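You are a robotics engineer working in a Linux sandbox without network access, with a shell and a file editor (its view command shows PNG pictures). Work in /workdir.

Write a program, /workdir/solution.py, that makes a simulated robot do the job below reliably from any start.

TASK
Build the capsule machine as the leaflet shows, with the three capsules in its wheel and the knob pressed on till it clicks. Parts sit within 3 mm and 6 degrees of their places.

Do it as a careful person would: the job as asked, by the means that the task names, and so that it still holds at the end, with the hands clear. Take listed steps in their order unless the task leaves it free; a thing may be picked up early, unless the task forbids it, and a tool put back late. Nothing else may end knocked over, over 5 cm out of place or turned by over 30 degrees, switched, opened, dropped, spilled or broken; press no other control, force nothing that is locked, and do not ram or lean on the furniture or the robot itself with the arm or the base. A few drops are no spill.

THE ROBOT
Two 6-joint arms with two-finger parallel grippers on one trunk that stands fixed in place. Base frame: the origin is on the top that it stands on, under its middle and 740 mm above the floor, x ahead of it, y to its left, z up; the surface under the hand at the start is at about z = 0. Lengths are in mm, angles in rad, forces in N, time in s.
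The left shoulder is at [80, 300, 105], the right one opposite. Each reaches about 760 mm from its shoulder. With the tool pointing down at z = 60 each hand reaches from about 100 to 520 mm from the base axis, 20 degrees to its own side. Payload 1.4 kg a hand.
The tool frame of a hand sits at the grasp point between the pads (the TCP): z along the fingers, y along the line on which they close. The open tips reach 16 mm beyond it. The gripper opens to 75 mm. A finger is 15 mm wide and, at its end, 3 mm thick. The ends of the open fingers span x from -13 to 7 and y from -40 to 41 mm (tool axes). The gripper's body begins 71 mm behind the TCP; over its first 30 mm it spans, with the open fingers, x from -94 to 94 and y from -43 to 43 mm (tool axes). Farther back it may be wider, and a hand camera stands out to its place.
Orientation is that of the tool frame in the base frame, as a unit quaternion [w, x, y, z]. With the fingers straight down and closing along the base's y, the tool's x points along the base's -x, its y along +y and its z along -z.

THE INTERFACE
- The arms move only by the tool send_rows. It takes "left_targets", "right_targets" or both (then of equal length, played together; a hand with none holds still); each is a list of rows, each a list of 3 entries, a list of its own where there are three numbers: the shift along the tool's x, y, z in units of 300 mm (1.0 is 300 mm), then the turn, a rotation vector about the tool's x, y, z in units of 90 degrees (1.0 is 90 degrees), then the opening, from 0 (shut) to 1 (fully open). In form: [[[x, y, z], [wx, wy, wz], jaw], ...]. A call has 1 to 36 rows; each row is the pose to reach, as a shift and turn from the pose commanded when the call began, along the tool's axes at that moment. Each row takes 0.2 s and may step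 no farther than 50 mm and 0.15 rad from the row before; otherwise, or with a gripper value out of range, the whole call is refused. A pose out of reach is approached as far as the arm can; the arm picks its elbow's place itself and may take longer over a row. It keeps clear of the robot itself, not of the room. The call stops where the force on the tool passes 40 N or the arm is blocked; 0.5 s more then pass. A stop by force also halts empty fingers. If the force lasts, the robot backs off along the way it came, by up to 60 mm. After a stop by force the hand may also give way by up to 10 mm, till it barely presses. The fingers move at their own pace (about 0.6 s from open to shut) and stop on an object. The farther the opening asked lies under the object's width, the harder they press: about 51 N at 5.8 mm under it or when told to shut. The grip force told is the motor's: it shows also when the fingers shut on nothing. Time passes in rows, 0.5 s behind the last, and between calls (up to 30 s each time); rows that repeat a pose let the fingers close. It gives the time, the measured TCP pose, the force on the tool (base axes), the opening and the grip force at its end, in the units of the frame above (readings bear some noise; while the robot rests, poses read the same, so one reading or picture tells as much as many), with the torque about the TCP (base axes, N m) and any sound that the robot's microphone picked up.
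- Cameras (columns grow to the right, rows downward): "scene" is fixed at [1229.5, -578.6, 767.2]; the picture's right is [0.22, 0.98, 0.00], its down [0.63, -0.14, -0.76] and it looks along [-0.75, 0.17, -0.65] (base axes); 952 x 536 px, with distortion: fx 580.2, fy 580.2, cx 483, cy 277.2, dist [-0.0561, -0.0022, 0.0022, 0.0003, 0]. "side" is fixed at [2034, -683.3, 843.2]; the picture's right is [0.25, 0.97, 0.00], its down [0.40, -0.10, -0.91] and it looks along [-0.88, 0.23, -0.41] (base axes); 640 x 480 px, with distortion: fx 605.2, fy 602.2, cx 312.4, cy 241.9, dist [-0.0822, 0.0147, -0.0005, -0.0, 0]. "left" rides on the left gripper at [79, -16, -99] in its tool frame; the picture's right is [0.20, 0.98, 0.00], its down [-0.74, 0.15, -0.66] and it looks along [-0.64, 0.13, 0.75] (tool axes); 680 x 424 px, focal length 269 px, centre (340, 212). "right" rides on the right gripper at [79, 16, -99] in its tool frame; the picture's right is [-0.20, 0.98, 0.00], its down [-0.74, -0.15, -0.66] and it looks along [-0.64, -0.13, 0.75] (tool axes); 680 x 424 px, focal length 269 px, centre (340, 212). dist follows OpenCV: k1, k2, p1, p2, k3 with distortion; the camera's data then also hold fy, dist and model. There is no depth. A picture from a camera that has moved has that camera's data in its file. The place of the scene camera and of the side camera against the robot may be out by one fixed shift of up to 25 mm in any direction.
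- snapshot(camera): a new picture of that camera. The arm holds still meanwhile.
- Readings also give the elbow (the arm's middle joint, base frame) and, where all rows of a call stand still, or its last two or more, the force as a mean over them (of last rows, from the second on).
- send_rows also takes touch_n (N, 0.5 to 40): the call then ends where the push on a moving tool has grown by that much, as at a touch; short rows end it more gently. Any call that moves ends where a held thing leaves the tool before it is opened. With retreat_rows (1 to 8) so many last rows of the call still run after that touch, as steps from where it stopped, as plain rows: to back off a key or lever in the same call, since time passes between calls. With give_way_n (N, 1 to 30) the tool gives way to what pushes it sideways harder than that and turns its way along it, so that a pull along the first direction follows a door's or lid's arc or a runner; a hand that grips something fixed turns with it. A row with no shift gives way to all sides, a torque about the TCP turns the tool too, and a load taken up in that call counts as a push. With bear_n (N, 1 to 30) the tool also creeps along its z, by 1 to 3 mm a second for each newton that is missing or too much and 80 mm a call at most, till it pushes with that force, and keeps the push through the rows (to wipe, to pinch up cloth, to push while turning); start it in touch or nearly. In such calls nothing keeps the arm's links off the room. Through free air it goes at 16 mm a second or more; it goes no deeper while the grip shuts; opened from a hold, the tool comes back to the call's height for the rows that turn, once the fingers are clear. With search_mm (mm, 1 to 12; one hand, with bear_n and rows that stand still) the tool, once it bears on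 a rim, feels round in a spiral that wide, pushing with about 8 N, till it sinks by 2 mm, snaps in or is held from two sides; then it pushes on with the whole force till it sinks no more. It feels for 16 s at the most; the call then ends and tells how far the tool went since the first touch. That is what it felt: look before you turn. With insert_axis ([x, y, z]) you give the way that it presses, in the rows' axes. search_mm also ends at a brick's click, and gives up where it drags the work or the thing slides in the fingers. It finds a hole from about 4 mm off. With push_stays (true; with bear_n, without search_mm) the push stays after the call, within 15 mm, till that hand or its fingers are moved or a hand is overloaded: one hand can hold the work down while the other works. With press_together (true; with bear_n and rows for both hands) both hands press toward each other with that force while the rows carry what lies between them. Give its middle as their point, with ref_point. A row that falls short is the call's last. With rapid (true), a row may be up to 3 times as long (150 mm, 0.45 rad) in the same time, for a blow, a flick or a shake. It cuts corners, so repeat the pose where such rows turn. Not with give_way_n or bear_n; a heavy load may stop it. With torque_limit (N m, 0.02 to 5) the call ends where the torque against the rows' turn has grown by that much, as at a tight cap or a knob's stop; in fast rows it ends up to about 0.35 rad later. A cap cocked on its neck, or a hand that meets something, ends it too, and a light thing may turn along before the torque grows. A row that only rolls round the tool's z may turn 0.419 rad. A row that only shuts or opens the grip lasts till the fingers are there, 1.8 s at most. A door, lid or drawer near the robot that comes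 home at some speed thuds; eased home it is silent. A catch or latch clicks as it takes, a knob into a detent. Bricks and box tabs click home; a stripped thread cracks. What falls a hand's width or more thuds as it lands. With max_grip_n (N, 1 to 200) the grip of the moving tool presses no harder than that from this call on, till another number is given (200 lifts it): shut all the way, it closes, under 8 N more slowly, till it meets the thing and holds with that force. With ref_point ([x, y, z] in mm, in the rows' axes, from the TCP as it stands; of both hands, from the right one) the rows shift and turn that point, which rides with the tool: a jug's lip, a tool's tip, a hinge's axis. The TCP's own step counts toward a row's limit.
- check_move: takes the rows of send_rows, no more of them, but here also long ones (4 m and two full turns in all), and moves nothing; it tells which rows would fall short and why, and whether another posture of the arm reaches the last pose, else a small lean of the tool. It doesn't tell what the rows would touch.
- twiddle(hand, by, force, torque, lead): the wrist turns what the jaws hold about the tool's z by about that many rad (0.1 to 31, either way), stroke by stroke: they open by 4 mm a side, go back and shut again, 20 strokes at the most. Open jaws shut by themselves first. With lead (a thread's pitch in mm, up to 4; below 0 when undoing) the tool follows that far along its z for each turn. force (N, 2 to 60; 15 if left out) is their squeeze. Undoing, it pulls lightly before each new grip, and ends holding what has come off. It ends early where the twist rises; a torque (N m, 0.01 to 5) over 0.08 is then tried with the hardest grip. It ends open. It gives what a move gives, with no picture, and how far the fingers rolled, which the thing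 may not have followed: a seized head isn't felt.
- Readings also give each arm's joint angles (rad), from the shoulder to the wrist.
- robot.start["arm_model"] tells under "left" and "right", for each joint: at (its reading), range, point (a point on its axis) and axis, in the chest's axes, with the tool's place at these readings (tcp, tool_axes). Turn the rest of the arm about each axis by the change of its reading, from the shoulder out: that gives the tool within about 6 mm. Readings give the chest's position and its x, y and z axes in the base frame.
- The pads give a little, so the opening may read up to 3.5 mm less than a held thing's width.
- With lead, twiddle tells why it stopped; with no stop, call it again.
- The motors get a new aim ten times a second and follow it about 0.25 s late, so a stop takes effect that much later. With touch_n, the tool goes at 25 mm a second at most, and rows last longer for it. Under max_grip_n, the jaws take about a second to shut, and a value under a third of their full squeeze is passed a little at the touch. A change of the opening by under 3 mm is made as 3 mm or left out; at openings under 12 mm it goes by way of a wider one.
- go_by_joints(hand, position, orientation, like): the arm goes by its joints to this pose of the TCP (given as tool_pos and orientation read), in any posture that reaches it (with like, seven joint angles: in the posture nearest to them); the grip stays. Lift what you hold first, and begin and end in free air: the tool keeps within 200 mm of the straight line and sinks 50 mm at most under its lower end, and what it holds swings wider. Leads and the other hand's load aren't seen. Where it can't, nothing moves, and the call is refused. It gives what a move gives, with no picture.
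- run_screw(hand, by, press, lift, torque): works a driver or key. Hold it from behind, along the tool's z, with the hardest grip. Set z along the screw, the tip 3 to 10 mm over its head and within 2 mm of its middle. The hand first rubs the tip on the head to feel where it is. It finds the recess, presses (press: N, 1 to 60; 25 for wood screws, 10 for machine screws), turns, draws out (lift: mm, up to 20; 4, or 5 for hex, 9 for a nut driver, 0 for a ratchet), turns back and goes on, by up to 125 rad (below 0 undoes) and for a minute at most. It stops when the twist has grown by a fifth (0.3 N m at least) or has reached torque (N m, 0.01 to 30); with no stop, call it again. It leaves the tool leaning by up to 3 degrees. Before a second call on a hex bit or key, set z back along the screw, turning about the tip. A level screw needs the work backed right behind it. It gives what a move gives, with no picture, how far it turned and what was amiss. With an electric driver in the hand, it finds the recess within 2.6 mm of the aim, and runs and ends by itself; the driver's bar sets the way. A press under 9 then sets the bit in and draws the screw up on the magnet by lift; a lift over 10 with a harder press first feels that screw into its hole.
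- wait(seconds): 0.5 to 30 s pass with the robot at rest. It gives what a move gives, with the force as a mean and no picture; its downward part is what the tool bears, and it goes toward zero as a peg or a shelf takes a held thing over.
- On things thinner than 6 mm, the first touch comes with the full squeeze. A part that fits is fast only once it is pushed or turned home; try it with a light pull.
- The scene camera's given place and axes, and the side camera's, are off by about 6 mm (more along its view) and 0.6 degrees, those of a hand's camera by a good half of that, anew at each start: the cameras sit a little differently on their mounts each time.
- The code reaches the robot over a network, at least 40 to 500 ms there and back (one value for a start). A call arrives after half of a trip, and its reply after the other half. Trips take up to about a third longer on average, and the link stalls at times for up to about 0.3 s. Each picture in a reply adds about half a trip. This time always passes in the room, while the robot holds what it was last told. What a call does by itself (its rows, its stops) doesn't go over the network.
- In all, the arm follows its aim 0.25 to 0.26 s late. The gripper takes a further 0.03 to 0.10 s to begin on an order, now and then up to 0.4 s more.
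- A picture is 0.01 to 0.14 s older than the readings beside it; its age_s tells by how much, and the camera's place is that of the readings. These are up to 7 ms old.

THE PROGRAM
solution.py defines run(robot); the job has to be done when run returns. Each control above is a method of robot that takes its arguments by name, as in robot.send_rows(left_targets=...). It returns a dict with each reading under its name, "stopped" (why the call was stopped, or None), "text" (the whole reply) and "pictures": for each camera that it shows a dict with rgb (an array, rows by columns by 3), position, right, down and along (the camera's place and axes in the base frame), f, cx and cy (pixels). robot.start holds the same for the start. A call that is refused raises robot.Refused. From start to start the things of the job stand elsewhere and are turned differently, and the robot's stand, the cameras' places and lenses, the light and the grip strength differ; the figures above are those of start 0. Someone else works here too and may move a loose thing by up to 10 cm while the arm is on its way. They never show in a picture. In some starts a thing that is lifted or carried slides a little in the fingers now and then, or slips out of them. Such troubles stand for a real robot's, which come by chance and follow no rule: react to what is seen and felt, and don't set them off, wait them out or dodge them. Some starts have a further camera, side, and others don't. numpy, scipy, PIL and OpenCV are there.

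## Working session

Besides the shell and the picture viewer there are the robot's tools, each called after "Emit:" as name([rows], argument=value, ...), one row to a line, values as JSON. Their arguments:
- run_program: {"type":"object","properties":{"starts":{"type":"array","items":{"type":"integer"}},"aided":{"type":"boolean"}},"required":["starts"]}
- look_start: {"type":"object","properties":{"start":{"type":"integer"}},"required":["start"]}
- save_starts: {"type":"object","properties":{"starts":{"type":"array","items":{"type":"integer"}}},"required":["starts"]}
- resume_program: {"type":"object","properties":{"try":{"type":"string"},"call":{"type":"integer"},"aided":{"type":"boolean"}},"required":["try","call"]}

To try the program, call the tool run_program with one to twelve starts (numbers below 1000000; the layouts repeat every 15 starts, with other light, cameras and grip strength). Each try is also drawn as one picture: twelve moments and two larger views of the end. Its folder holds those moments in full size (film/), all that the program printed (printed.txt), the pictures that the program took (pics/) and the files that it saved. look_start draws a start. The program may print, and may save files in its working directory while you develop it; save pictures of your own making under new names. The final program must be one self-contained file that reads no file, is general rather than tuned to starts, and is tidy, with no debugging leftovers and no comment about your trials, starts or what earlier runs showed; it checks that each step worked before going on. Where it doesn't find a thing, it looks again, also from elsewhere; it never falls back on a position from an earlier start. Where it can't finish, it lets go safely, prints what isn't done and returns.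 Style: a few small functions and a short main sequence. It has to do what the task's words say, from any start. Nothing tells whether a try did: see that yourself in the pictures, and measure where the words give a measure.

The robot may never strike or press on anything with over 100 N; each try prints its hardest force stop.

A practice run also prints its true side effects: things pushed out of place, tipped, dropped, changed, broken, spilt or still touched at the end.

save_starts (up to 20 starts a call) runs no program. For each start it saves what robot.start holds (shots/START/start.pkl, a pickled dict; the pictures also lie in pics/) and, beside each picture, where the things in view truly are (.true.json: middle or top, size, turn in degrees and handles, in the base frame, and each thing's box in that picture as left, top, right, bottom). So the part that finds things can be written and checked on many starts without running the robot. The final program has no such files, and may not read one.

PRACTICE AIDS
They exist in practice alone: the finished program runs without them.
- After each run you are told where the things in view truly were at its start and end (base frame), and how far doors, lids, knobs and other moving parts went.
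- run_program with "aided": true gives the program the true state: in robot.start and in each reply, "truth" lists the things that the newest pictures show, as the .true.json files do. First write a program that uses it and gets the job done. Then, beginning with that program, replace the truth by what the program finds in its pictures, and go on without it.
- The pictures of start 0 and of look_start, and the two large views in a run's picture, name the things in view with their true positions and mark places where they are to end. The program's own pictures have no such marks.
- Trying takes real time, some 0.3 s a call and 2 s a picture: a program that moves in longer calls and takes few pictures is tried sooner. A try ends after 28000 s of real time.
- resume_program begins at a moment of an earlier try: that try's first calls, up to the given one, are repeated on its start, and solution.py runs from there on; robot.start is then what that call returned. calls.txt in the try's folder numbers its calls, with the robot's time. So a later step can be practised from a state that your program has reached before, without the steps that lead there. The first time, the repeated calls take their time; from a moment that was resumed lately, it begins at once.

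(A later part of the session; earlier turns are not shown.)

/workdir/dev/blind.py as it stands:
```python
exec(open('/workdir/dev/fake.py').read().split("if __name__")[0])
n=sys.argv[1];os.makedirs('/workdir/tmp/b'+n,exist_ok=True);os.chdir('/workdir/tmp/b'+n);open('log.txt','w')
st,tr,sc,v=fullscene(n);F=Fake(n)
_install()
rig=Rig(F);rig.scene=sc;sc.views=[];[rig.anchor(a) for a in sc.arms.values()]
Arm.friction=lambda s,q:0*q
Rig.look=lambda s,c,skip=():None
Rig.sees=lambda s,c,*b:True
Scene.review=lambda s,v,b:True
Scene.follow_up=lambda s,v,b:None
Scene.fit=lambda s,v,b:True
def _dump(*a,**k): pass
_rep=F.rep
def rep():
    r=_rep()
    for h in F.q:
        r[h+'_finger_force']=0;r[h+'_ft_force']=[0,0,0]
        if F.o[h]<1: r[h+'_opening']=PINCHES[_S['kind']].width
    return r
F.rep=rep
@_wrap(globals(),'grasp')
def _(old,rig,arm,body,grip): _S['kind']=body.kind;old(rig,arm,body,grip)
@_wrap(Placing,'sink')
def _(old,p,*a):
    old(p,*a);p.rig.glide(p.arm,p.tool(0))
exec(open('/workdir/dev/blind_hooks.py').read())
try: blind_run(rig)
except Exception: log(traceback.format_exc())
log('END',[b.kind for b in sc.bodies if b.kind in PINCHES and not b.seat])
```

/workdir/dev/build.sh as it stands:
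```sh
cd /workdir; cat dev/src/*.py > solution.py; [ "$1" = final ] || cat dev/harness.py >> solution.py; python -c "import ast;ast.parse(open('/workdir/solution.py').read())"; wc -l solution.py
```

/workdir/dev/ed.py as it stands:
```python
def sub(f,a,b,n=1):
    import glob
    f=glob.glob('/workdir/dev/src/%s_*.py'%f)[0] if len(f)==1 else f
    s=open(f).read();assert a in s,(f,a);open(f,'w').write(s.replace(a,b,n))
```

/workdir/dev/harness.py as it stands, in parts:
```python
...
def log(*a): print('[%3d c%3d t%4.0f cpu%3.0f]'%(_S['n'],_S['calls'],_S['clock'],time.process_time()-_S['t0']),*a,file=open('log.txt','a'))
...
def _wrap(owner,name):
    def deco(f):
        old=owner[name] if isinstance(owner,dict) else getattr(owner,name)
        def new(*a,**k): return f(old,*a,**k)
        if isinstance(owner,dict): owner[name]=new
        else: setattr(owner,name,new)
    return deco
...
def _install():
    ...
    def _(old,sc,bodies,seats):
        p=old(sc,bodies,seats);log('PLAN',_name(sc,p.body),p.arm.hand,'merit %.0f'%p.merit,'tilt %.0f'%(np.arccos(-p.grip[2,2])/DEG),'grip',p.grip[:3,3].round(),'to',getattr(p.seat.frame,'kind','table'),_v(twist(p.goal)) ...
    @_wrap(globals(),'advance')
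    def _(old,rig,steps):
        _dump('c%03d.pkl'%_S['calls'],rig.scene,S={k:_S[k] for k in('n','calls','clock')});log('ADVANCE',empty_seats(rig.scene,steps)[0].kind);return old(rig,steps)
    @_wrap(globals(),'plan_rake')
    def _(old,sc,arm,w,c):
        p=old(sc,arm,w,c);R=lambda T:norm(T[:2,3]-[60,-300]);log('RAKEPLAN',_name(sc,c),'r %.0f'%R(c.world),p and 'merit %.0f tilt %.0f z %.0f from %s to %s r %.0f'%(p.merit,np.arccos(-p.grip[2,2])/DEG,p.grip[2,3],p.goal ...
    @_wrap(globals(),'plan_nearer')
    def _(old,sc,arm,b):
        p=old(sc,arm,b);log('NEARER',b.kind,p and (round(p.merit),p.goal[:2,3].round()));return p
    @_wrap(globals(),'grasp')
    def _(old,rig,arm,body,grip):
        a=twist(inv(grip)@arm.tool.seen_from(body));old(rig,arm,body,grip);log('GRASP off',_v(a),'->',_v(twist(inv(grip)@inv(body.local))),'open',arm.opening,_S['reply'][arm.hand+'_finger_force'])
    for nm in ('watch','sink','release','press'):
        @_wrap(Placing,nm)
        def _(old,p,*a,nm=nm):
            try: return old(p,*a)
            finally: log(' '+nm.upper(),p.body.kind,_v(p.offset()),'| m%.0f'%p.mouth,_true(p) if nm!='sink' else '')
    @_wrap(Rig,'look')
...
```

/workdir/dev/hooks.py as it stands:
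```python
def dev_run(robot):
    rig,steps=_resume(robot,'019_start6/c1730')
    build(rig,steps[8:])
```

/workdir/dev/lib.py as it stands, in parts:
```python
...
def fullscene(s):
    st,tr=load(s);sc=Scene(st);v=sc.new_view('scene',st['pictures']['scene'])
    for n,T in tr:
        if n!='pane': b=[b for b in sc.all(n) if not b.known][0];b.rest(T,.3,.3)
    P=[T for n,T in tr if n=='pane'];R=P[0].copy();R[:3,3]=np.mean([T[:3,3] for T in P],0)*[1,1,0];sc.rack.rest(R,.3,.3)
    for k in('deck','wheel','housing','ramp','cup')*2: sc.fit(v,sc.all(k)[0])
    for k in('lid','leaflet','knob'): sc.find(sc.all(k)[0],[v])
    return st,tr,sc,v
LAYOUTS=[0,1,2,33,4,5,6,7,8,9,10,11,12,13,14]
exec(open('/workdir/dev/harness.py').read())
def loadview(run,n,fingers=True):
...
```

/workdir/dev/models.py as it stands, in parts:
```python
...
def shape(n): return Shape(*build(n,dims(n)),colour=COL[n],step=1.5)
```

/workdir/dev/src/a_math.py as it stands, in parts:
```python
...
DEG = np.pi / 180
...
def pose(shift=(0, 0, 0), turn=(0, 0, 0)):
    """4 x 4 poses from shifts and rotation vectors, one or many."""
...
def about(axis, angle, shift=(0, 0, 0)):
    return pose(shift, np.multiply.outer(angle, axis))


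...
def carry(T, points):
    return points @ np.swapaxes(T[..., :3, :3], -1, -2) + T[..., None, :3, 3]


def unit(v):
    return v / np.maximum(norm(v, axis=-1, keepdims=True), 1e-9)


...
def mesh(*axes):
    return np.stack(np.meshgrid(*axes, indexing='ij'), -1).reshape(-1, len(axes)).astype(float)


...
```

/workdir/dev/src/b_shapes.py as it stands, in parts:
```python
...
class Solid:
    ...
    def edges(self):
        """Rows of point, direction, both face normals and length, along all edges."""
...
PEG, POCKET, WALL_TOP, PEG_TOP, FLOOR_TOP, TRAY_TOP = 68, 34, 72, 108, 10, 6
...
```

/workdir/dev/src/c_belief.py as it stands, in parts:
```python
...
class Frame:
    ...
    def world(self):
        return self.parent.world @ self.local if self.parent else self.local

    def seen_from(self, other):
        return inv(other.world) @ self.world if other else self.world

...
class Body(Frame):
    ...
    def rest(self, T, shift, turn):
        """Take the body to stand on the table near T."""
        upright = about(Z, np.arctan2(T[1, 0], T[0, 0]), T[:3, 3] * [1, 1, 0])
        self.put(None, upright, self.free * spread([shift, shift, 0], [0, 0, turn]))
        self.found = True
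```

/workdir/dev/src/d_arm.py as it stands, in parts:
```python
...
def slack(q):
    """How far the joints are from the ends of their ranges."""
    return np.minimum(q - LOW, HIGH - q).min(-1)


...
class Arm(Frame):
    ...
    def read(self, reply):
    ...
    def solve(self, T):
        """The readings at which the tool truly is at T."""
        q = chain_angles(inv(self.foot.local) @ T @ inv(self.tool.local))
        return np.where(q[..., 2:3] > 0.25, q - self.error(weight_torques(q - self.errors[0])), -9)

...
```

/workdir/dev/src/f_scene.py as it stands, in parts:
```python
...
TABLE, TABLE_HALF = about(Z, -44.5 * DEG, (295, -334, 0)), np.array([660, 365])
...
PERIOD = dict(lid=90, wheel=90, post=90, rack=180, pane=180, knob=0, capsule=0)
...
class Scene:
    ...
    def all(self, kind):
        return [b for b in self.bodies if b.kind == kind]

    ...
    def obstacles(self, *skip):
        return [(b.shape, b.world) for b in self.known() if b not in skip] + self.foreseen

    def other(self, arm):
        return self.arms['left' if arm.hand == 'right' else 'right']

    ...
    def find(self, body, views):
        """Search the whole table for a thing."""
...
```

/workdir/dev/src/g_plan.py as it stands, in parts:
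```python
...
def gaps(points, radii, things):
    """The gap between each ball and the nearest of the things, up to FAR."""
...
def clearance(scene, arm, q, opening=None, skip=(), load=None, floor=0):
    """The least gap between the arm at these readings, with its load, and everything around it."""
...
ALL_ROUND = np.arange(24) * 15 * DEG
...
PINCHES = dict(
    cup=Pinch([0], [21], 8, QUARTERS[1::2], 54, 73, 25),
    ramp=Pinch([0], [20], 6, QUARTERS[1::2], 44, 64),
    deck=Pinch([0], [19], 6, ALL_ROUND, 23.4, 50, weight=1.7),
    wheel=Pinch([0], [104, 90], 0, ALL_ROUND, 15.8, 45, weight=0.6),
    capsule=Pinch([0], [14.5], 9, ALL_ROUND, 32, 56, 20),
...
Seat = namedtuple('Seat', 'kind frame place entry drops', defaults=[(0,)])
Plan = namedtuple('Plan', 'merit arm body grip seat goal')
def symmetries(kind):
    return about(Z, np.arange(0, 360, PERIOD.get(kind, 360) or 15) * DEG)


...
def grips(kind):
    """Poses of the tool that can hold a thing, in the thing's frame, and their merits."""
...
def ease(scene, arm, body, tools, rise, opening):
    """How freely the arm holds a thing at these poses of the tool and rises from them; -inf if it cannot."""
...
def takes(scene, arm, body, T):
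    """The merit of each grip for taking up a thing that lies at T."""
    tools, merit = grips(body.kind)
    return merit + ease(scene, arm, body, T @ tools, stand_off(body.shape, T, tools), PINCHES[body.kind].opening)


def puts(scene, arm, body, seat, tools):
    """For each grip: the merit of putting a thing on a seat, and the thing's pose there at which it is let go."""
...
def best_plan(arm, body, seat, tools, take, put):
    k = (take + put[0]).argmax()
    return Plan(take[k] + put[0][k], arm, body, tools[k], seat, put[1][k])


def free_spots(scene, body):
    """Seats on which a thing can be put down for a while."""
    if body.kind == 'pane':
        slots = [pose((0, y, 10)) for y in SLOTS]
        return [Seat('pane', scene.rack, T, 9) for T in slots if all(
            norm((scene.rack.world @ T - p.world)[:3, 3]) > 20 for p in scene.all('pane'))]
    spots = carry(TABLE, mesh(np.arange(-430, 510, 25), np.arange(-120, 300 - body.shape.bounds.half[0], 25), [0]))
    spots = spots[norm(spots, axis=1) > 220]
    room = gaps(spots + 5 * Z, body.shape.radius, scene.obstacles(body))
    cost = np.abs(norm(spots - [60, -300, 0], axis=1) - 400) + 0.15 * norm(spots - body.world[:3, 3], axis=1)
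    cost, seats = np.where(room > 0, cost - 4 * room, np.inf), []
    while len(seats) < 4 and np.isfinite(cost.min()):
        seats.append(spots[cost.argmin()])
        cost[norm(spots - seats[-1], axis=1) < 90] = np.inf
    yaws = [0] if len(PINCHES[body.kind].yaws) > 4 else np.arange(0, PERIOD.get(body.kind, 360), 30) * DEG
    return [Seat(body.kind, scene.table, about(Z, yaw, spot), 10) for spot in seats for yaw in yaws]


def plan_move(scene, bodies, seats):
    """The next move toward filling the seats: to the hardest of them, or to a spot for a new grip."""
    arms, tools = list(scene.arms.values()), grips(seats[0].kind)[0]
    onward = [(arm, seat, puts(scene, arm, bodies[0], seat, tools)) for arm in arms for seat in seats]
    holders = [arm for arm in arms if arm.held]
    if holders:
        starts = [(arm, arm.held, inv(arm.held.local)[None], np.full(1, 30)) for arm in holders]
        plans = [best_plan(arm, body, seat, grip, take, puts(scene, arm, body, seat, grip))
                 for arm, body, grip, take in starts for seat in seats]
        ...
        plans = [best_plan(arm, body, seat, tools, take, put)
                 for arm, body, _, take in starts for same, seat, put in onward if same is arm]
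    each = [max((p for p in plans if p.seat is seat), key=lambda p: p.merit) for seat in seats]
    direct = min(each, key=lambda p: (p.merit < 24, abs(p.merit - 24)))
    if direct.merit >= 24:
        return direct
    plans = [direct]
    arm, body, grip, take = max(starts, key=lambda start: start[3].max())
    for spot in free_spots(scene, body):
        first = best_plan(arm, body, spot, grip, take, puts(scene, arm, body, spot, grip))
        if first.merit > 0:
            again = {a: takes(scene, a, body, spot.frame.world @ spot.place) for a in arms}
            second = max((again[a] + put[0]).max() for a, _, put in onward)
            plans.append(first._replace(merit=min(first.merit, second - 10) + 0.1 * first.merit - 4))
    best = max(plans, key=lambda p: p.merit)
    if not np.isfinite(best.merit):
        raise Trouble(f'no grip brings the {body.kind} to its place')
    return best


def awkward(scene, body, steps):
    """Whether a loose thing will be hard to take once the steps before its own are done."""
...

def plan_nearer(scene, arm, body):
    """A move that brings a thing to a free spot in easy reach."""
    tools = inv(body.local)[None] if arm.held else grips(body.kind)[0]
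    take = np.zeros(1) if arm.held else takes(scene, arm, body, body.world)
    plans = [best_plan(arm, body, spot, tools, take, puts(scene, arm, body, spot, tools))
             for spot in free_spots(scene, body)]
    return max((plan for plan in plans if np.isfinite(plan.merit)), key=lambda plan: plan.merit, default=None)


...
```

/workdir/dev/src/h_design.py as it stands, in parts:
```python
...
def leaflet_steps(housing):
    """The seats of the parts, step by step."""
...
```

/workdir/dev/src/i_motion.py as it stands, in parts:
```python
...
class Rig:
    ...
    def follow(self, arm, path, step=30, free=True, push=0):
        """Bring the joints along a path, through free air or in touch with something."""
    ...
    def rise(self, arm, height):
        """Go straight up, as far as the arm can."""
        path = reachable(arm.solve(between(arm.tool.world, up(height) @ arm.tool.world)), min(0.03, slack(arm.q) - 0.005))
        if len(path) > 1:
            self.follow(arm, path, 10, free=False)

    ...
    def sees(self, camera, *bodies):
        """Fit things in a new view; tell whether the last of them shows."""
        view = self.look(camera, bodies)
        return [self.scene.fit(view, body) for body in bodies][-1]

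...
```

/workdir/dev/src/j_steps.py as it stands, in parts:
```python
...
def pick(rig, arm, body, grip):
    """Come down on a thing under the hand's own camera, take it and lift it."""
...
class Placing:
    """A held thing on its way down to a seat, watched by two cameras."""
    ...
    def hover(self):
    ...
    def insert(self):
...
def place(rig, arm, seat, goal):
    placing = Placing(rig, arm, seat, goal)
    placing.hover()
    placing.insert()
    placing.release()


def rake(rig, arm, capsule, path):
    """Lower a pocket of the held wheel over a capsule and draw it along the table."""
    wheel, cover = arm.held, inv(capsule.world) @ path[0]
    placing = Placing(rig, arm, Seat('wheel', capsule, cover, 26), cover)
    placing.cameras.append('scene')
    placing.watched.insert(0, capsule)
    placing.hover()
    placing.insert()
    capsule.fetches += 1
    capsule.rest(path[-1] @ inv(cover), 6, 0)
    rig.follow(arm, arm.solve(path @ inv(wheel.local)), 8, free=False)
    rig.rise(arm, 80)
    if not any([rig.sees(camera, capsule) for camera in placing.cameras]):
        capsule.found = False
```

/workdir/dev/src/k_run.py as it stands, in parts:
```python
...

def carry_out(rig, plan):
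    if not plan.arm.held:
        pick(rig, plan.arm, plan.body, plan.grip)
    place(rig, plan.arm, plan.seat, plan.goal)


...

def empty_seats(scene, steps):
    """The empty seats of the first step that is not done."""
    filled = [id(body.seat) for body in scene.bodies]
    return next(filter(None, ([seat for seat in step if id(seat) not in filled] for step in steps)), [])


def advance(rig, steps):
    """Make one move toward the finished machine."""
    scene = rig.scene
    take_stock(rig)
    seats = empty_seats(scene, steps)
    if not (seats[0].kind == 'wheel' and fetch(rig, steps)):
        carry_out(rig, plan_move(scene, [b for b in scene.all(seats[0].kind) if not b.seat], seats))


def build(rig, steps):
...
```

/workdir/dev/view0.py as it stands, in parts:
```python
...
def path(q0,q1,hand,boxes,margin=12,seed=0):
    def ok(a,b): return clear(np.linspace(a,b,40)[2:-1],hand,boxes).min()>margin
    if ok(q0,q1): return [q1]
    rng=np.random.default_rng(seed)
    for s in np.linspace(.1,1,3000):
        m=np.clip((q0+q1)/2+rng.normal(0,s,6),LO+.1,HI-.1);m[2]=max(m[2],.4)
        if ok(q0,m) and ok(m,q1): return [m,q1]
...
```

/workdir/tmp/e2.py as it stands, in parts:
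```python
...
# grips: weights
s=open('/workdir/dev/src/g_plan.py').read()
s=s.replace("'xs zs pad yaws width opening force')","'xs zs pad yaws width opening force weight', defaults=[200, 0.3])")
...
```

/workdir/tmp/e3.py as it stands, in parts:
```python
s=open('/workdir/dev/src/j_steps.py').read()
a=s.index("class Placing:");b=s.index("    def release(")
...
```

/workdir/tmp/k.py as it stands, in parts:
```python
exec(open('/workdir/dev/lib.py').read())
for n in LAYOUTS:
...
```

```bash
cd /workdir && python - <<'E'
import sys; sys.path.insert(0,'dev')
from ed import sub
s=open('dev/src/g_plan.py').read()
s=s[:s.index('def plan_nearer')]+'''def drags(scene, arm, body, things):
    """Clear ways along the table that bring a thing nearer to the arm, as motions, and their merits."""
    foot, spot = arm.foot.local[:3, 3] * [1, 1, 0], body.world[:3, 3] * [1, 1, 0]
    far, t = norm(spot - foot), np.linspace(0, 1, 14)
    ends = np.arange(430, min(far - 30, 610), 25)
    end, aside, bulge = mesh(ends, np.arange(-7, 8) * 0.06, np.arange(-2, 3) * 0.07).T[..., None]
    shifts = ((far - end) * t)[..., None] * unit(foot - spot)
    ways = about(Z, aside * t + bulge * np.sin(np.pi * t), foot) @ pose(shifts - foot)
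    skin = carry(ways, carry(body.world, body.shape.skin))
    room = gaps(skin.reshape(-1, 3), 0, things).reshape(skin.shape[:3]).min(2)
    merit = 0.4 * room[:, -1] - (0.1 * np.maximum(end - 480, 0) + 6 * np.abs(aside) + 20 * np.abs(bulge))[:, 0]
    clear = room[:, 1:].min(1) > 6
    return ways[clear], (merit + np.minimum(room.min(1), 15))[clear]


def plan_rake(scene, arm, wheel, body):
    """A grip on the wheel, and the poses through which one of its pockets draws a thing nearer."""
    tools = inv(wheel.local)[None] if arm.held else grips('wheel')[0]
    take = np.zeros(1) if arm.held else takes(scene, arm, wheel, wheel.world) + 60 * tools[:, 2, 2]
    things, sole, plans = scene.obstacles(wheel, body), wheel.shape.skin[wheel.shape.skin[:, 2] == 0], []
    ways, worth = drags(scene, arm, body, things)
    covers = about(Z, ALL_ROUND, body.world[:3, 3] * [1, 1, 0]) @ pose((-POCKET, 0, 8 if body.kind == 'lid' else 11))
    for cover in covers if len(ways) else []:
        turned = cover @ symmetries('wheel')
        merit = take[:, None] + ease(scene, arm, wheel, turned @ tools[:, None], 30, 16)
        k, j = np.unravel_index(merit.argmax(), merit.shape)
        if np.isfinite(merit[k, j]):
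            paths = ways @ turned[j]
            q = arm.solve(paths @ tools[k])
            room = gaps(carry(paths, sole).reshape(-1, 3), 0, things).reshape(len(paths), -1).min(1)
            score = np.where((room > 3) & (slack(q).min(1) > 0.05), worth + np.minimum(room, 12), -np.inf)
            for i in np.argsort(-score)[:min(20, np.isfinite(score).sum())]:
                gap = clearance(scene, arm, q[i], 16, [wheel, body, scene.other(arm)], floor=-10).min()
                if gap > 3:
                    plans.append(Plan(merit[k, j] + score[i] + min(gap, 14), arm, wheel, tools[k], None, paths[i]))
    return max(plans, key=lambda plan: plan.merit, default=None)
'''
a=s.index("    room = gaps(spots + 5 * Z, body.shape.radius");b=s.index("def plan_move")
s=s[:a]+'''    room = gaps(spots + 5 * Z, norm(body.shape.skin[:, :2], axis=1).max() + 8, scene.obstacles(body))
    cost = np.abs(norm(spots - [60, -300, 0], axis=1) - 400) + 0.15 * norm(spots - body.world[:3, 3], axis=1)
    cost, seats = np.where(room > 0, cost - 4 * room, np.inf), []
    while len(seats) < 24 and np.isfinite(cost.min()):
        seats.append(spots[cost.argmin()])
        cost[norm(spots - seats[-1], axis=1) < 70] = np.inf
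    yaws = [0] if len(PINCHES[body.kind].yaws) > 4 else np.arange(0, PERIOD.get(body.kind, 360), 30) * DEG
    return [Seat(body.kind, scene.table, about(Z, yaw, spot), 10) for spot in seats for yaw in yaws]


'''+s[b:]
open('dev/src/g_plan.py','w').write(s)
sub('g',"""    for spot in free_spots(scene, body):
        first = best_plan(arm, body, spot, grip, take, puts(scene, arm, body, spot, grip))
        if first.merit > 0:
""","""    for spot in free_spots(scene, body):
        if len(plans) > 6 and max(plan.merit for plan in plans) > 24:
            break
        first = best_plan(arm, body, spot, grip, take, puts(scene, arm, body, spot, grip))
        if first.merit > 0:
""")
s=open('dev/src/k_run.py').read()
a=s.index("def carry_out");b=s.index("def empty_seats")
s=s[:a]+'''def out_of_reach(scene, steps):
    """The things that have to be raked nearer, the farthest first, then those that may lie in their way."""
    loose = [b for b in scene.all('capsule') + scene.all('lid') if not b.seat and b.fetches < 3]
    loose.sort(key=lambda b: -norm(b.seen_from(scene.arms['right'].foot)[:2, 3]))
    far = [b for b in loose if awkward(scene, b, steps)]
    return far and far + [b for b in loose if b not in far and not b.fetches]


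def fetch(rig, steps):
    """Make one move toward raking a thing into reach with the wheel; tell whether there was one."""
    arm, wheel = rig.scene.arms['right'], rig.scene.all('wheel')[0]
    for body in out_of_reach(rig.scene, steps):
        if plan := plan_rake(rig.scene, arm, wheel, body):
            rake(rig, arm, body, plan.goal) if arm.held else pick(rig, arm, wheel, plan.grip)
            return True
    return False


'''+s[b:]
open('dev/src/k_run.py','w').write(s)
sub('k',"""    seats = empty_seats(scene, steps)
    if not (seats[0].kind == 'wheel' and fetch(rig, steps)):
        carry_out(rig, plan_move(scene, [b for b in scene.all(seats[0].kind) if not b.seat], seats))
""","""    seats, wheel = empty_seats(scene, steps), scene.all('wheel')[0]
    kind, idle = seats[0].kind, not any(arm.held for arm in scene.arms.values())
    if kind == 'capsule' and idle and wheel.fetches < 2 and out_of_reach(scene, steps):
        wheel.seat, wheel.fetches = None, wheel.fetches + 1
    elif not (kind == 'wheel' and fetch(rig, steps)):
        plan = plan_move(scene, [b for b in scene.all(kind) if not b.seat], seats)
        if not plan.arm.held:
            pick(rig, plan.arm, plan.body, plan.grip)
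        place(rig, plan.arm, plan.seat, plan.goal)
""")
s=open('dev/src/j_steps.py').read()
s=s[:s.index('def rake')]+'''def rake(rig, arm, body, path):
    """Lower a pocket of the held wheel over a thing and draw it along the table."""
    wheel, cover = arm.held, inv(body.world) @ path[0]
    placing = Placing(rig, arm, Seat('wheel', body, cover, body.shape.height - cover[2, 3]), cover)
    placing.cameras.append('scene')
    placing.watched.insert(0, body)
    body.fetches += 1
    placing.hover()
    placing.insert()
    body.rest(path[-1] @ inv(cover), 6, 10)
    rig.follow(arm, arm.solve(path @ inv(wheel.local)), 8, free=False)
    rig.rise(arm, 80)
    if not any([rig.sees(camera, body) for camera in placing.cameras]):
        body.found = False
'''
open('dev/src/j_steps.py','w').write(s)
H='/workdir/dev/harness.py'
s=open(H).read();a=s.index("    @_wrap(globals(),'plan_nearer')");b=s.index("    @_wrap(globals(),'grasp')");open(H,'w').write(s[:a]+s[b:])
sub('/workdir/dev/lib.py',"    for k in('lid','leaflet','knob'): sc.find(sc.all(k)[0],[v])\n","    for k in('lid','leaflet','knob'): sc.find(sc.all(k)[0],[v])\n    if not sc.all('knob')[0].found: sc.all('knob')[0].rest(pose((330,60,0)),1,1)\n")
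E
cat > dev/blind_hooks.py <<'E'
@_wrap(Placing,'press')
def _(old,p): return True
def blind_run(rig):
    build(rig,leaflet_steps(rig.scene.housing)[:int(os.environ.get('N',9))])
E
cat > dev/bl.sh <<'E'
cd /workdir; for n in "$@"; do echo $n; done | xargs -P2 -I{} timeout 270 python dev/blind.py {}
for n in "$@"; do echo "== $n"; grep -h "RAKEPLAN\|TROUBLE\|END\|Error${P:+\|$P}" tmp/b$n/log.txt | grep -v "no place to look"| sed -E 's/^\[[^]]*cpu *([0-9]+)\]//; s/ +/ /g' | cut -c1-110| uniq | head -12; done
E
N=8 P="PLAN wheel" bash dev/bl.sh 2 4 13 14 12 0 9 1
```

```text
== 2
 RAKEPLAN capsule1 r 754 merit 99 tilt 88 z 104 from [ 735. -588.] to [ 453. -538.] r 480
 RAKEPLAN capsule1 r 754 merit 82 tilt 88 z 101 from [ 735. -588.] to [ 453. -538.] r 480
 RAKEPLAN capsule2 r 711 merit 62 tilt 88 z 101 from [ 764. -364.] to [ 528. -389.] r 480
 RAKEPLAN capsule0 r 671 merit 78 tilt 88 z 101 from [ 724. -527.] to [ 577. -516.] r 530
 PLAN wheel right merit 40 tilt 88 grip [ -0. 0. 101.] to table 650.6 -571.3 0.0 0.0 0.0 0.0
 PLAN wheel right merit 48 tilt 64 grip [ 0. 0. 104.] to housing 0.0 0.0 80.0 -0.0 -0.0 -90.0
 TROUBLE no clear way for the right arm
 END ['knob']
== 4
 RAKEPLAN capsule2 r 677 merit 88 tilt 88 z 104 from [ 725. -395.] to [ 471. -482.] r 455
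 RAKEPLAN capsule2 r 677 merit 70 tilt 88 z 101 from [ 725. -395.] to [ 467. -423.] r 430
 PLAN wheel right merit 44 tilt 88 grip [ 0. -0. 101.] to table 438.2 -537.8 0.0 0.0 0.0 180.0
 PLAN wheel right merit 53 tilt 24 grip [ 0. 0. 104.] to housing 0.0 0.0 80.0 0.0 0.0 90.0
 END ['knob']
== 13
 RAKEPLAN capsule2 r 771 merit 48 tilt 88 z 104 from [ 787. -449.] to [ 622. -171.] r 605
 RAKEPLAN capsule2 r 771 merit 29 tilt 88 z 101 from [ 787. -449.] to [ 622. -171.] r 605
 RAKEPLAN capsule0 r 766 merit 78 tilt 88 z 101 from [ 746. -556.] to [ 486. -432.] r 480
 PLAN wheel right merit 54 tilt 88 grip [ -0. 1. 101.] to housing 0.0 0.0 80.0 0.0 0.0 0.0
 END ['knob']
== 14
 RAKEPLAN capsule2 r 724 merit 74 tilt 88 z 104 from [ 738. -545.] to [ 512. -451.] r 480
 RAKEPLAN capsule2 r 724 merit 67 tilt 88 z 101 from [ 762. -569.] to [ 560. -387.] r 480
 RAKEPLAN lid r 669 merit 74 tilt 88 z 101 from [ 724. -349.] to [ 608. -236.] r 555
 PLAN wheel right merit 43 tilt 88 grip [ 0. -0. 101.] to table 508.6 -501.8 0.0 0.0 0.0 180.0
 RAKEPLAN capsule1 r 584 merit 101 tilt 88 z 104 from [ 627. -545.] to [ 509. -493.] r 455
 PLAN wheel right merit 52 tilt 88 grip [ 1. -0. 102.] to housing 0.0 0.0 80.0 0.0 0.0 90.0
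 END ['knob']
== 12
 RAKEPLAN capsule2 r 699 merit 101 tilt 88 z 104 from [ 708. -640.] to [ 512. -541.] r 480
 RAKEPLAN capsule2 r 699 merit 83 tilt 88 z 102 from [ 708. -640.] to [ 512. -541.] r 480
 RAKEPLAN capsule1 r 694 merit 78 tilt 88 z 102 from [ 746. -545.] to [ 472. -607.] r 480
 PLAN wheel right merit 43 tilt 88 grip [ -0. 1. 102.] to table 437.3 -431.8 0.0 0.0 0.0 90.0
 PLAN wheel right merit 52 tilt 32 grip [ 0. 0. 104.] to housing 0.0 0.0 80.0 0.0 0.0 0.0
 END ['knob']
== 0
 RAKEPLAN capsule2 r 775 merit 97 tilt 88 z 104 from [ 760. -562.] to [ 481. -465.] r 480
 RAKEPLAN capsule2 r 775 merit 80 tilt 88 z 102 from [ 760. -562.] to [ 481. -465.] r 480
 RAKEPLAN capsule0 r 738 merit 56 tilt 88 z 102 from [ 783. -362.] to [ 532. -157.] r 505
 RAKEPLAN capsule1 r 676 merit 82 tilt 88 z 102 from [ 727. -514.] to [ 443. -545.] r 430
 PLAN wheel right merit 44 tilt 88 grip [ -0. -1. 102.] to table 366.9 -467.7 0.0 -0.0 -0.0 -90.0
 PLAN wheel right merit 53 tilt 24 grip [ 0. 0. 104.] to housing 0.0 0.0 80.0 0.0 0.0 180.0
 END ['knob']
== 9
 RAKEPLAN capsule2 r 707 merit 83 tilt 88 z 104 from [ 734. -390.] to [ 524. -414.] r 505
 RAKEPLAN capsule2 r 707 merit 64 tilt 88 z 102 from [ 734. -390.] to [ 524. -414.] r 505
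 RAKEPLAN capsule1 r 690 merit 75 tilt 88 z 102 from [ 756. -495.] to [ 603. -527.] r 555
 PLAN wheel right merit 41 tilt 88 grip [ 0. 0. 102.] to table 562.4 -589.8 0.0 0.0 0.0 90.0
 PLAN wheel right merit 50 tilt 48 grip [ 0. 0. 104.] to housing 0.0 0.0 80.0 0.0 0.0 0.0
 TROUBLE no clear way for the right arm
 END ['knob']
== 1
 RAKEPLAN capsule1 r 759 merit 97 tilt 88 z 104 from [ 746. -572.] to [ 414. -505.] r 430
 RAKEPLAN capsule1 r 759 merit 81 tilt 88 z 102 from [ 746. -572.] to [ 414. -506.] r 431
 RAKEPLAN capsule2 r 718 merit 72 tilt 88 z 102 from [ 776. -436.] to [ 545. -381.] r 481
 RAKEPLAN capsule0 r 675 merit 79 tilt 88 z 102 from [ 734. -483.] to [ 553. -493.] r 506
 PLAN wheel right merit 41 tilt 88 grip [ 0. -0. 102.] to table 650.0 -500.6 0.0 0.0 0.0 180.0
 PLAN wheel right merit 50 tilt 56 grip [ 0. 0. 104.] to housing 0.0 0.0 80.0 -0.0 -0.0 -90.0
 END ['knob']
```

```bash
cd /workdir && python - <<'E'
import sys; sys.path.insert(0,'dev')
from ed import sub
sub('g',"""    merit = 0.4 * room[:, -1]""","""    room = np.minimum(room, inside_table(carry(ways, spot[None])[..., 0, :]) - 35)
    merit = 0.4 * room[:, -1]""")
sub('f',"""def table_grid(""","""def inside_table(points):
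    \"\"\"How far points lie inside the table's edges.\"\"\"
    return (TABLE_HALF - np.abs(carry(inv(TABLE), points)[..., :2])).min(-1)


def table_grid(""")
E
sed -n 68,72p dev/src/a_math.py; N=5 P="PLAN wheel" bash dev/bl.sh 13 0 4 7
```

```text
def carry(T, points):
    return points @ np.swapaxes(T[..., :3, :3], -1, -2) + T[..., None, :3, 3]


== 13
 RAKEPLAN capsule2 r 771 None
 RAKEPLAN capsule0 r 766 merit 99 tilt 88 z 104 from [ 746. -556.] to [ 431. -440.] r 430
 RAKEPLAN capsule2 r 771 None
 RAKEPLAN capsule0 r 766 merit 82 tilt 88 z 102 from [ 746. -556.] to [ 431. -440.] r 430
 RAKEPLAN capsule2 r 771 None
 RAKEPLAN capsule1 r 636 merit 80 tilt 88 z 102 from [ 706. -479.] to [ 509. -551.] r 480
 RAKEPLAN capsule2 r 771 merit 68 tilt 88 z 102 from [ 782. -456.] to [ 555. -468.] r 555
 PLAN wheel right merit 55 tilt 88 grip [ -0. 1. 102.] to housing 0.0 0.0 80.0 0.0 0.0 0.0
 END ['lid', 'knob', 'post', 'post', 'post', 'post', 'pane', 'pane', 'pane', 'pane']
== 0
 RAKEPLAN capsule2 r 775 merit 97 tilt 88 z 104 from [ 760. -562.] to [ 481. -465.] r 480
 RAKEPLAN capsule2 r 775 merit 80 tilt 88 z 102 from [ 760. -562.] to [ 481. -465.] r 480
 RAKEPLAN capsule0 r 738 merit 46 tilt 88 z 102 from [ 775. -366.] to [ 601. -444.] r 580
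 RAKEPLAN capsule1 r 676 merit 72 tilt 88 z 102 from [ 734. -509.] to [ 510. -540.] r 480
 PLAN wheel right merit 42 tilt 88 grip [ -0. -1. 102.] to table 562.7 -625.1 0.0 -0.0 -0.0 -90.0
 PLAN wheel right merit 51 tilt 48 grip [ 0. 0. 104.] to housing 0.0 0.0 80.0 0.0 0.0 180.0
 END ['lid', 'knob', 'post', 'post', 'post', 'post', 'pane', 'pane', 'pane', 'pane']
== 4
 RAKEPLAN capsule2 r 677 merit 88 tilt 88 z 104 from [ 725. -395.] to [ 471. -482.] r 455
 RAKEPLAN capsule2 r 677 merit 70 tilt 88 z 101 from [ 725. -395.] to [ 467. -423.] r 430
 PLAN wheel right merit 44 tilt 88 grip [ 0. -0. 101.] to table 438.2 -537.8 0.0 0.0 0.0 180.0
 PLAN wheel right merit 53 tilt 24 grip [ 0. 0. 104.] to housing 0.0 0.0 80.0 0.0 0.0 90.0
 END ['lid', 'knob', 'post', 'post', 'post', 'post', 'pane', 'pane', 'pane', 'pane']
== 7
 RAKEPLAN capsule2 r 745 merit 101 tilt 88 z 104 from [ 748. -543.] to [ 471. -458.] r 455
 RAKEPLAN capsule2 r 745 merit 84 tilt 88 z 101 from [ 748. -543.] to [ 471. -458.] r 455
 RAKEPLAN capsule0 r 707 merit 84 tilt 88 z 101 from [ 659. -642.] to [ 457. -538.] r 480
 RAKEPLAN capsule1 r 669 merit 70 tilt 88 z 101 from [ 750. -437.] to [ 620. -483.] r 555
 PLAN wheel right merit 41 tilt 88 grip [ -1. -0. 101.] to table 580.2 -607.3 0.0 -0.0 -0.0 -90.0
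 PLAN wheel right merit 50 tilt 48 grip [ 0. 0. 104.] to housing 0.0 0.0 80.0 0.0 0.0 180.0
 END ['lid', 'knob', 'post', 'post', 'post', 'post', 'pane', 'pane', 'pane', 'pane']
```

```bash
cd /workdir && : > dev/hooks.py && bash dev/build.sh && free -m
```

```text
1907 solution.py
               total        used        free      shared  buff/cache   available
Mem:            3984         326        3545          13         338        3658
Swap:              0           0           0
```

Emit:
run_program(starts=[0,1,4,7,13,14], aided=true)

```text
start 0: the program ran to its end; ended at 103 s after 27 calls; force stops 0; side effects: capsule kit leaflet is still touched; picture: runs/021_start0/film.png
truly, at the start (base frame, mm): machine housing middle [387.0, -268.0, 54.0], turned 128.0 degrees; capsule ramp middle [225.0, 69.0, 20.0], turned 54.0 degrees; catch cup middle [462.0, -70.0, 14.0], turned 179.0 degrees; deck plate middle [480.0, -472.0, 14.0], turned 147.0 degrees; dosing wheel middle [656.0, -582.0, 59.0], turned -69.0 degrees; prize capsule middle [792.0, -395.0, 15.0], turned -92.0 degrees; prize capsule middle [710.0, -485.0, 15.0], turned -36.0 degrees; prize capsule middle [793.0, -553.0, 15.0], turned 169.0 degrees; grooved post middle [133.0, -150.0, 47.0], turned 100.0 degrees; window pane middle [337.0, -57.0, 52.0], turned 134.0 degrees; grooved post middle [141.0, 37.0, 47.0], turned 122.0 degrees; window pane middle [301.0, -92.0, 52.0], turned 134.0 degrees; grooved post middle [62.0, -103.0, 47.0], turned 127.0 degrees; window pane middle [266.0, -127.0, 52.0], turned 134.0 degrees; grooved post middle [216.0, -16.0, 47.0], turned 140.0 degrees; window pane middle [230.0, -161.0, 52.0], turned 134.0 degrees
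truly, at the end (base frame, mm): machine housing middle [387.0, -268.0, 54.0], turned 128.0 degrees; capsule ramp middle [225.0, 69.0, 20.0], turned 54.0 degrees; catch cup middle [462.0, -70.0, 14.0], turned 179.0 degrees; deck plate middle [377.0, -528.0, 14.0], turned -172.0 degrees; dosing wheel middle [777.0, -587.0, 59.0], turned -66.0 degrees; prize capsule middle [792.0, -395.0, 15.0], turned -92.0 degrees; prize capsule middle [710.0, -485.0, 15.0], turned -36.0 degrees; prize capsule middle [832.0, -546.0, 15.0], turned -171.0 degrees; grooved post middle [133.0, -150.0, 47.0], turned 100.0 degrees; window pane middle [337.0, -57.0, 52.0], turned 134.0 degrees; grooved post middle [141.0, 37.0, 47.0], turned 122.0 degrees; window pane middle [301.0, -92.0, 52.0], turned 134.0 degrees; grooved post middle [62.0, -103.0, 47.0], turned 127.0 degrees; window pane middle [266.0, -127.0, 52.0], turned 134.0 degrees; grooved post middle [216.0, -16.0, 47.0], turned 140.0 degrees; window pane middle [230.0, -161.0, 52.0], turned 134.0 degrees

start 1: the program ran to its end; ended at 1908 s after 705 calls; force stops 0; side effects: caps wheel is still touched; picture: runs/021_start1/film.png
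truly, at the start (base frame, mm): machine housing middle [354.0, -309.0, 54.0], turned -48.0 degrees; capsule ramp middle [519.0, -171.0, 20.0], turned 91.0 degrees; catch cup middle [354.0, -2.0, 14.0], turned -57.0 degrees; deck plate middle [491.0, -435.0, 14.0], turned 137.0 degrees; dosing wheel middle [617.0, -591.0, 59.0], turned 167.0 degrees; prize capsule middle [705.0, -500.0, 15.0], turned -63.0 degrees; prize capsule middle [775.0, -555.0, 15.0], turned -97.0 degrees; prize capsule middle [759.0, -465.0, 15.0], turned 114.0 degrees; grooved post middle [239.0, 66.0, 47.0], turned 145.0 degrees; window pane middle [259.0, -117.0, 52.0], turned 144.0 degrees; grooved post middle [134.0, 56.0, 47.0], turned 135.0 degrees; window pane middle [229.0, -157.0, 52.0], turned 144.0 degrees; grooved post middle [66.0, -135.0, 47.0], turned 117.0 degrees; window pane middle [199.0, -197.0, 52.0], turned 144.0 degrees; grooved post middle [-7.0, -126.0, 47.0], turned 132.0 degrees; window pane middle [169.0, -238.0, 52.0], turned 144.0 degrees
truly, at the end (base frame, mm): machine housing middle [354.0, -309.0, 54.0], turned -48.0 degrees; capsule ramp middle [344.0, -319.0, 30.0], turned -48.0 degrees; catch cup middle [297.0, -360.0, 20.0], turned -48.0 degrees; deck plate middle [377.0, -289.0, 86.0], turned -48.0 degrees; dosing wheel middle [232.0, -468.0, 403.0], turned -179.0 degrees; prize capsule middle [705.0, -500.0, 15.0], turned -63.0 degrees; prize capsule middle [462.0, -504.0, 15.0], turned -137.0 degrees; prize capsule middle [759.0, -465.0, 15.0], turned 114.0 degrees; grooved post middle [239.0, 66.0, 47.0], turned 145.0 degrees; window pane middle [259.0, -117.0, 52.0], turned 144.0 degrees; grooved post middle [134.0, 56.0, 47.0], turned 135.0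 degrees; window pane middle [229.0, -157.0, 52.0], turned 144.0 degrees; grooved post middle [66.0, -135.0, 47.0], turned 117.0 degrees; window pane middle [199.0, -197.0, 52.0], turned 144.0 degrees; grooved post middle [-7.0, -126.0, 47.0], turned 132.0 degrees; window pane middle [169.0, -238.0, 52.0], turned 144.0 degrees

start 4: the program ran to its end; ended at 981 s after 603 calls; force stops 0; side effects: caps capsule is still touched; picture: runs/021_start4/film.png
truly, at the start (base frame, mm): machine housing middle [405.0, -261.0, 54.0], turned 136.0 degrees; capsule ramp middle [377.0, -68.0, 20.0], turned -118.0 degrees; catch cup middle [522.0, -142.0, 14.0], turned -155.0 degrees; deck plate middle [488.0, -458.0, 14.0], turned -138.0 degrees; dosing wheel middle [593.0, -649.0, 59.0], turned -160.0 degrees; prize capsule middle [569.0, -191.0, 15.0], turned -135.0 degrees; prize capsule middle [664.0, -486.0, 15.0], turned -143.0 degrees; prize capsule middle [725.0, -429.0, 15.0], turned -152.0 degrees; grooved post middle [278.0, -46.0, 47.0], turned 95.0 degrees; window pane middle [264.0, -127.0, 52.0], turned 143.0 degrees; grooved post middle [96.0, 19.0, 47.0], turned 166.0 degrees; window pane middle [234.0, -166.0, 52.0], turned 143.0 degrees; grooved post middle [157.0, 0.0, 47.0], turned 152.0 degrees; window pane middle [204.0, -206.0, 52.0], turned 143.0 degrees; grooved post middle [110.0, -68.0, 47.0], turned 153.0 degrees; window pane middle [173.0, -246.0, 52.0], turned 143.0 degrees
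truly, at the end (base frame, mm): machine housing middle [405.0, -261.0, 54.0], turned 136.0 degrees; capsule ramp middle [415.0, -251.0, 30.0], turned 136.0 degrees; catch cup middle [459.0, -207.0, 20.0], turned 136.0 degrees; deck plate middle [384.0, -282.0, 86.0], turned 136.0 degrees; dosing wheel middle [384.0, -282.0, 139.0], turned -44.0 degrees; prize capsule middle [357.0, -305.0, 95.0], turned -158.0 degrees; prize capsule middle [664.0, -486.0, 15.0], turned -143.0 degrees; prize capsule middle [407.0, -306.0, 145.0], turned -177.0 degrees; grooved post middle [278.0, -46.0, 47.0], turned 95.0 degrees; window pane middle [264.0, -127.0, 52.0], turned 143.0 degrees; grooved post middle [96.0, 19.0, 47.0], turned 166.0 degrees; window pane middle [234.0, -166.0, 52.0], turned 143.0 degrees; grooved post middle [157.0, 0.0, 47.0], turned 152.0 degrees; window pane middle [204.0, -206.0, 52.0], turned 143.0 degrees; grooved post middle [110.0, -68.0, 47.0], turned 153.0 degrees; window pane middle [173.0, -246.0, 52.0], turned 143.0 degrees

start 7: the program ran to its end; ended at 511 s after 323 calls; force stops 0; side effects: none; picture: runs/021_start7/film.png
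truly, at the start (base frame, mm): machine housing middle [383.0, -247.0, 54.0], turned 141.0 degrees; capsule ramp middle [446.0, -63.0, 20.0], turned -118.0 degrees; catch cup middle [524.0, -126.0, 14.0], turned -110.0 degrees; deck plate middle [472.0, -432.0, 14.0], turned 134.0 degrees; dosing wheel middle [623.0, -526.0, 59.0], turned -54.0 degrees; prize capsule middle [688.0, -625.0, 15.0], turned -54.0 degrees; prize capsule middle [717.0, -428.0, 15.0], turned 116.0 degrees; prize capsule middle [772.0, -519.0, 15.0], turned 11.0 degrees; grooved post middle [233.0, 51.0, 47.0], turned 147.0 degrees; window pane middle [249.0, -101.0, 52.0], turned 139.0 degrees; grooved post middle [167.0, -3.0, 47.0], turned 108.0 degrees; window pane middle [216.0, -139.0, 52.0], turned 139.0 degrees; grooved post middle [74.0, -128.0, 47.0], turned 139.0 degrees; window pane middle [184.0, -176.0, 52.0], turned 139.0 degrees; grooved post middle [18.0, -174.0, 47.0], turned 176.0 degrees; window pane middle [151.0, -214.0, 52.0], turned 139.0 degrees
truly, at the end (base frame, mm): machine housing middle [383.0, -247.0, 54.0], turned 141.0 degrees; capsule ramp middle [391.0, -236.0, 30.0], turned 141.0 degrees; catch cup middle [431.0, -187.0, 20.0], turned 141.0 degrees; deck plate middle [363.0, -271.0, 86.0], turned 140.0 degrees; dosing wheel middle [623.0, -526.0, 59.0], turned -54.0 degrees; prize capsule middle [688.0, -625.0, 15.0], turned -54.0 degrees; prize capsule middle [717.0, -428.0, 15.0], turned 116.0 degrees; prize capsule middle [772.0, -519.0, 15.0], turned 11.0 degrees; grooved post middle [233.0, 51.0, 47.0], turned 147.0 degrees; window pane middle [249.0, -101.0, 52.0], turned 139.0 degrees; grooved post middle [167.0, -3.0, 47.0], turned 108.0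 degrees; window pane middle [216.0, -139.0, 52.0], turned 139.0 degrees; grooved post middle [74.0, -128.0, 47.0], turned 139.0 degrees; window pane middle [184.0, -176.0, 52.0], turned 139.0 degrees; grooved post middle [18.0, -174.0, 47.0], turned 176.0 degrees; window pane middle [151.0, -214.0, 52.0], turned 139.0 degrees

start 13: the program ran to its end; ended at 213 s after 62 calls; force stops 0; side effects: none; picture: runs/021_start13/film.png
truly, at the start (base frame, mm): machine housing middle [419.0, -234.0, 54.0], turned 125.0 degrees; capsule ramp middle [202.0, -410.0, 20.0], turned -134.0 degrees; catch cup middle [315.0, 8.0, 14.0], turned 139.0 degrees; deck plate middle [485.0, -446.0, 14.0], turned 133.0 degrees; dosing wheel middle [564.0, -587.0, 59.0], turned 47.0 degrees; prize capsule middle [779.0, -565.0, 15.0], turned 96.0 degrees; prize capsule middle [673.0, -470.0, 15.0], turned 158.0 degrees; prize capsule middle [811.0, -473.0, 15.0], turned 124.0 degrees; grooved post middle [166.0, -4.0, 47.0], turned 126.0 degrees; window pane middle [257.0, -81.0, 52.0], turned 137.0 degrees; grooved post middle [230.0, 60.0, 47.0], turned 104.0 degrees; window pane middle [223.0, -118.0, 52.0], turned 137.0 degrees; grooved post middle [59.0, -81.0, 47.0], turned 143.0 degrees; window pane middle [188.0, -154.0, 52.0], turned 137.0 degrees; grooved post middle [87.0, 21.0, 47.0], turned 165.0 degrees; window pane middle [154.0, -190.0, 52.0], turned 137.0 degrees
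truly, at the end (base frame, mm): machine housing middle [419.0, -234.0, 54.0], turned 125.0 degrees; capsule ramp middle [202.0, -410.0, 20.0], turned -134.0 degrees; catch cup middle [315.0, 8.0, 14.0], turned 139.0 degrees; deck plate middle [485.0, -446.0, 14.0], turned 133.0 degrees; dosing wheel middle [564.0, -587.0, 59.0], turned 47.0 degrees; prize capsule middle [779.0, -565.0, 15.0], turned 96.0 degrees; prize capsule middle [673.0, -470.0, 15.0], turned 158.0 degrees; prize capsule middle [811.0, -473.0, 15.0], turned 124.0 degrees; grooved post middle [166.0, -4.0, 47.0], turned 126.0 degrees; window pane middle [257.0, -81.0, 52.0], turned 137.0 degrees; grooved post middle [230.0, 60.0, 47.0], turned 104.0 degrees; window pane middle [223.0, -118.0, 52.0], turned 137.0 degrees; grooved post middle [59.0, -81.0, 47.0], turned 143.0 degrees; window pane middle [188.0, -154.0, 52.0], turned 137.0 degrees; grooved post middle [87.0, 21.0, 47.0], turned 165.0 degrees; window pane middle [154.0, -190.0, 52.0], turned 137.0 degrees

start 14: the program ran to its end; ended at 425 s after 244 calls; force stops 0; side effects: none; picture: runs/021_start14/film.png
truly, at the start (base frame, mm): machine housing middle [375.0, -269.0, 54.0], turned 146.0 degrees; capsule ramp middle [446.0, -74.0, 20.0], turned 106.0 degrees; catch cup middle [317.0, 84.0, 14.0], turned 144.0 degrees; deck plate middle [489.0, -456.0, 14.0], turned 136.0 degrees; dosing wheel middle [644.0, -656.0, 59.0], turned 168.0 degrees; prize capsule middle [522.0, -604.0, 15.0], turned 159.0 degrees; prize capsule middle [594.0, -536.0, 15.0], turned -166.0 degrees; prize capsule middle [729.0, -578.0, 15.0], turned -93.0 degrees; grooved post middle [203.0, 12.0, 47.0], turned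 140.0 degrees; window pane middle [290.0, -81.0, 52.0], turned 127.0 degrees; grooved post middle [162.0, -7.0, 47.0], turned 142.0 degrees; window pane middle [250.0, -111.0, 52.0], turned 127.0 degrees; grooved post middle [60.0, -170.0, 47.0], turned 130.0 degrees; window pane middle [210.0, -141.0, 52.0], turned 127.0 degrees; grooved post middle [65.0, -103.0, 47.0], turned 157.0 degrees; window pane middle [170.0, -171.0, 52.0], turned 127.0 degrees
truly, at the end (base frame, mm): machine housing middle [375.0, -269.0, 54.0], turned 146.0 degrees; capsule ramp middle [383.0, -257.0, 30.0], turned 146.0 degrees; catch cup middle [417.0, -205.0, 20.0], turned 147.0 degrees; deck plate middle [358.0, -293.0, 86.0], turned 146.0 degrees; dosing wheel middle [644.0, -656.0, 59.0], turned 168.0 degrees; prize capsule middle [522.0, -604.0, 15.0], turned 159.0 degrees; prize capsule middle [594.0, -536.0, 15.0], turned -166.0 degrees; prize capsule middle [729.0, -578.0, 15.0], turned -93.0 degrees; grooved post middle [203.0, 12.0, 47.0], turned 140.0 degrees; window pane middle [290.0, -81.0, 52.0], turned 127.0 degrees; grooved post middle [162.0, -7.0, 47.0], turned 142.0 degrees; window pane middle [250.0, -111.0, 52.0], turned 127.0 degrees; grooved post middle [60.0, -170.0, 47.0], turned 130.0 degrees; window pane middle [210.0, -141.0, 52.0], turned 127.0 degrees; grooved post middle [65.0, -103.0, 47.0], turned 157.0 degrees; window pane middle [170.0, -171.0, 52.0], turned 127.0 degrees
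```

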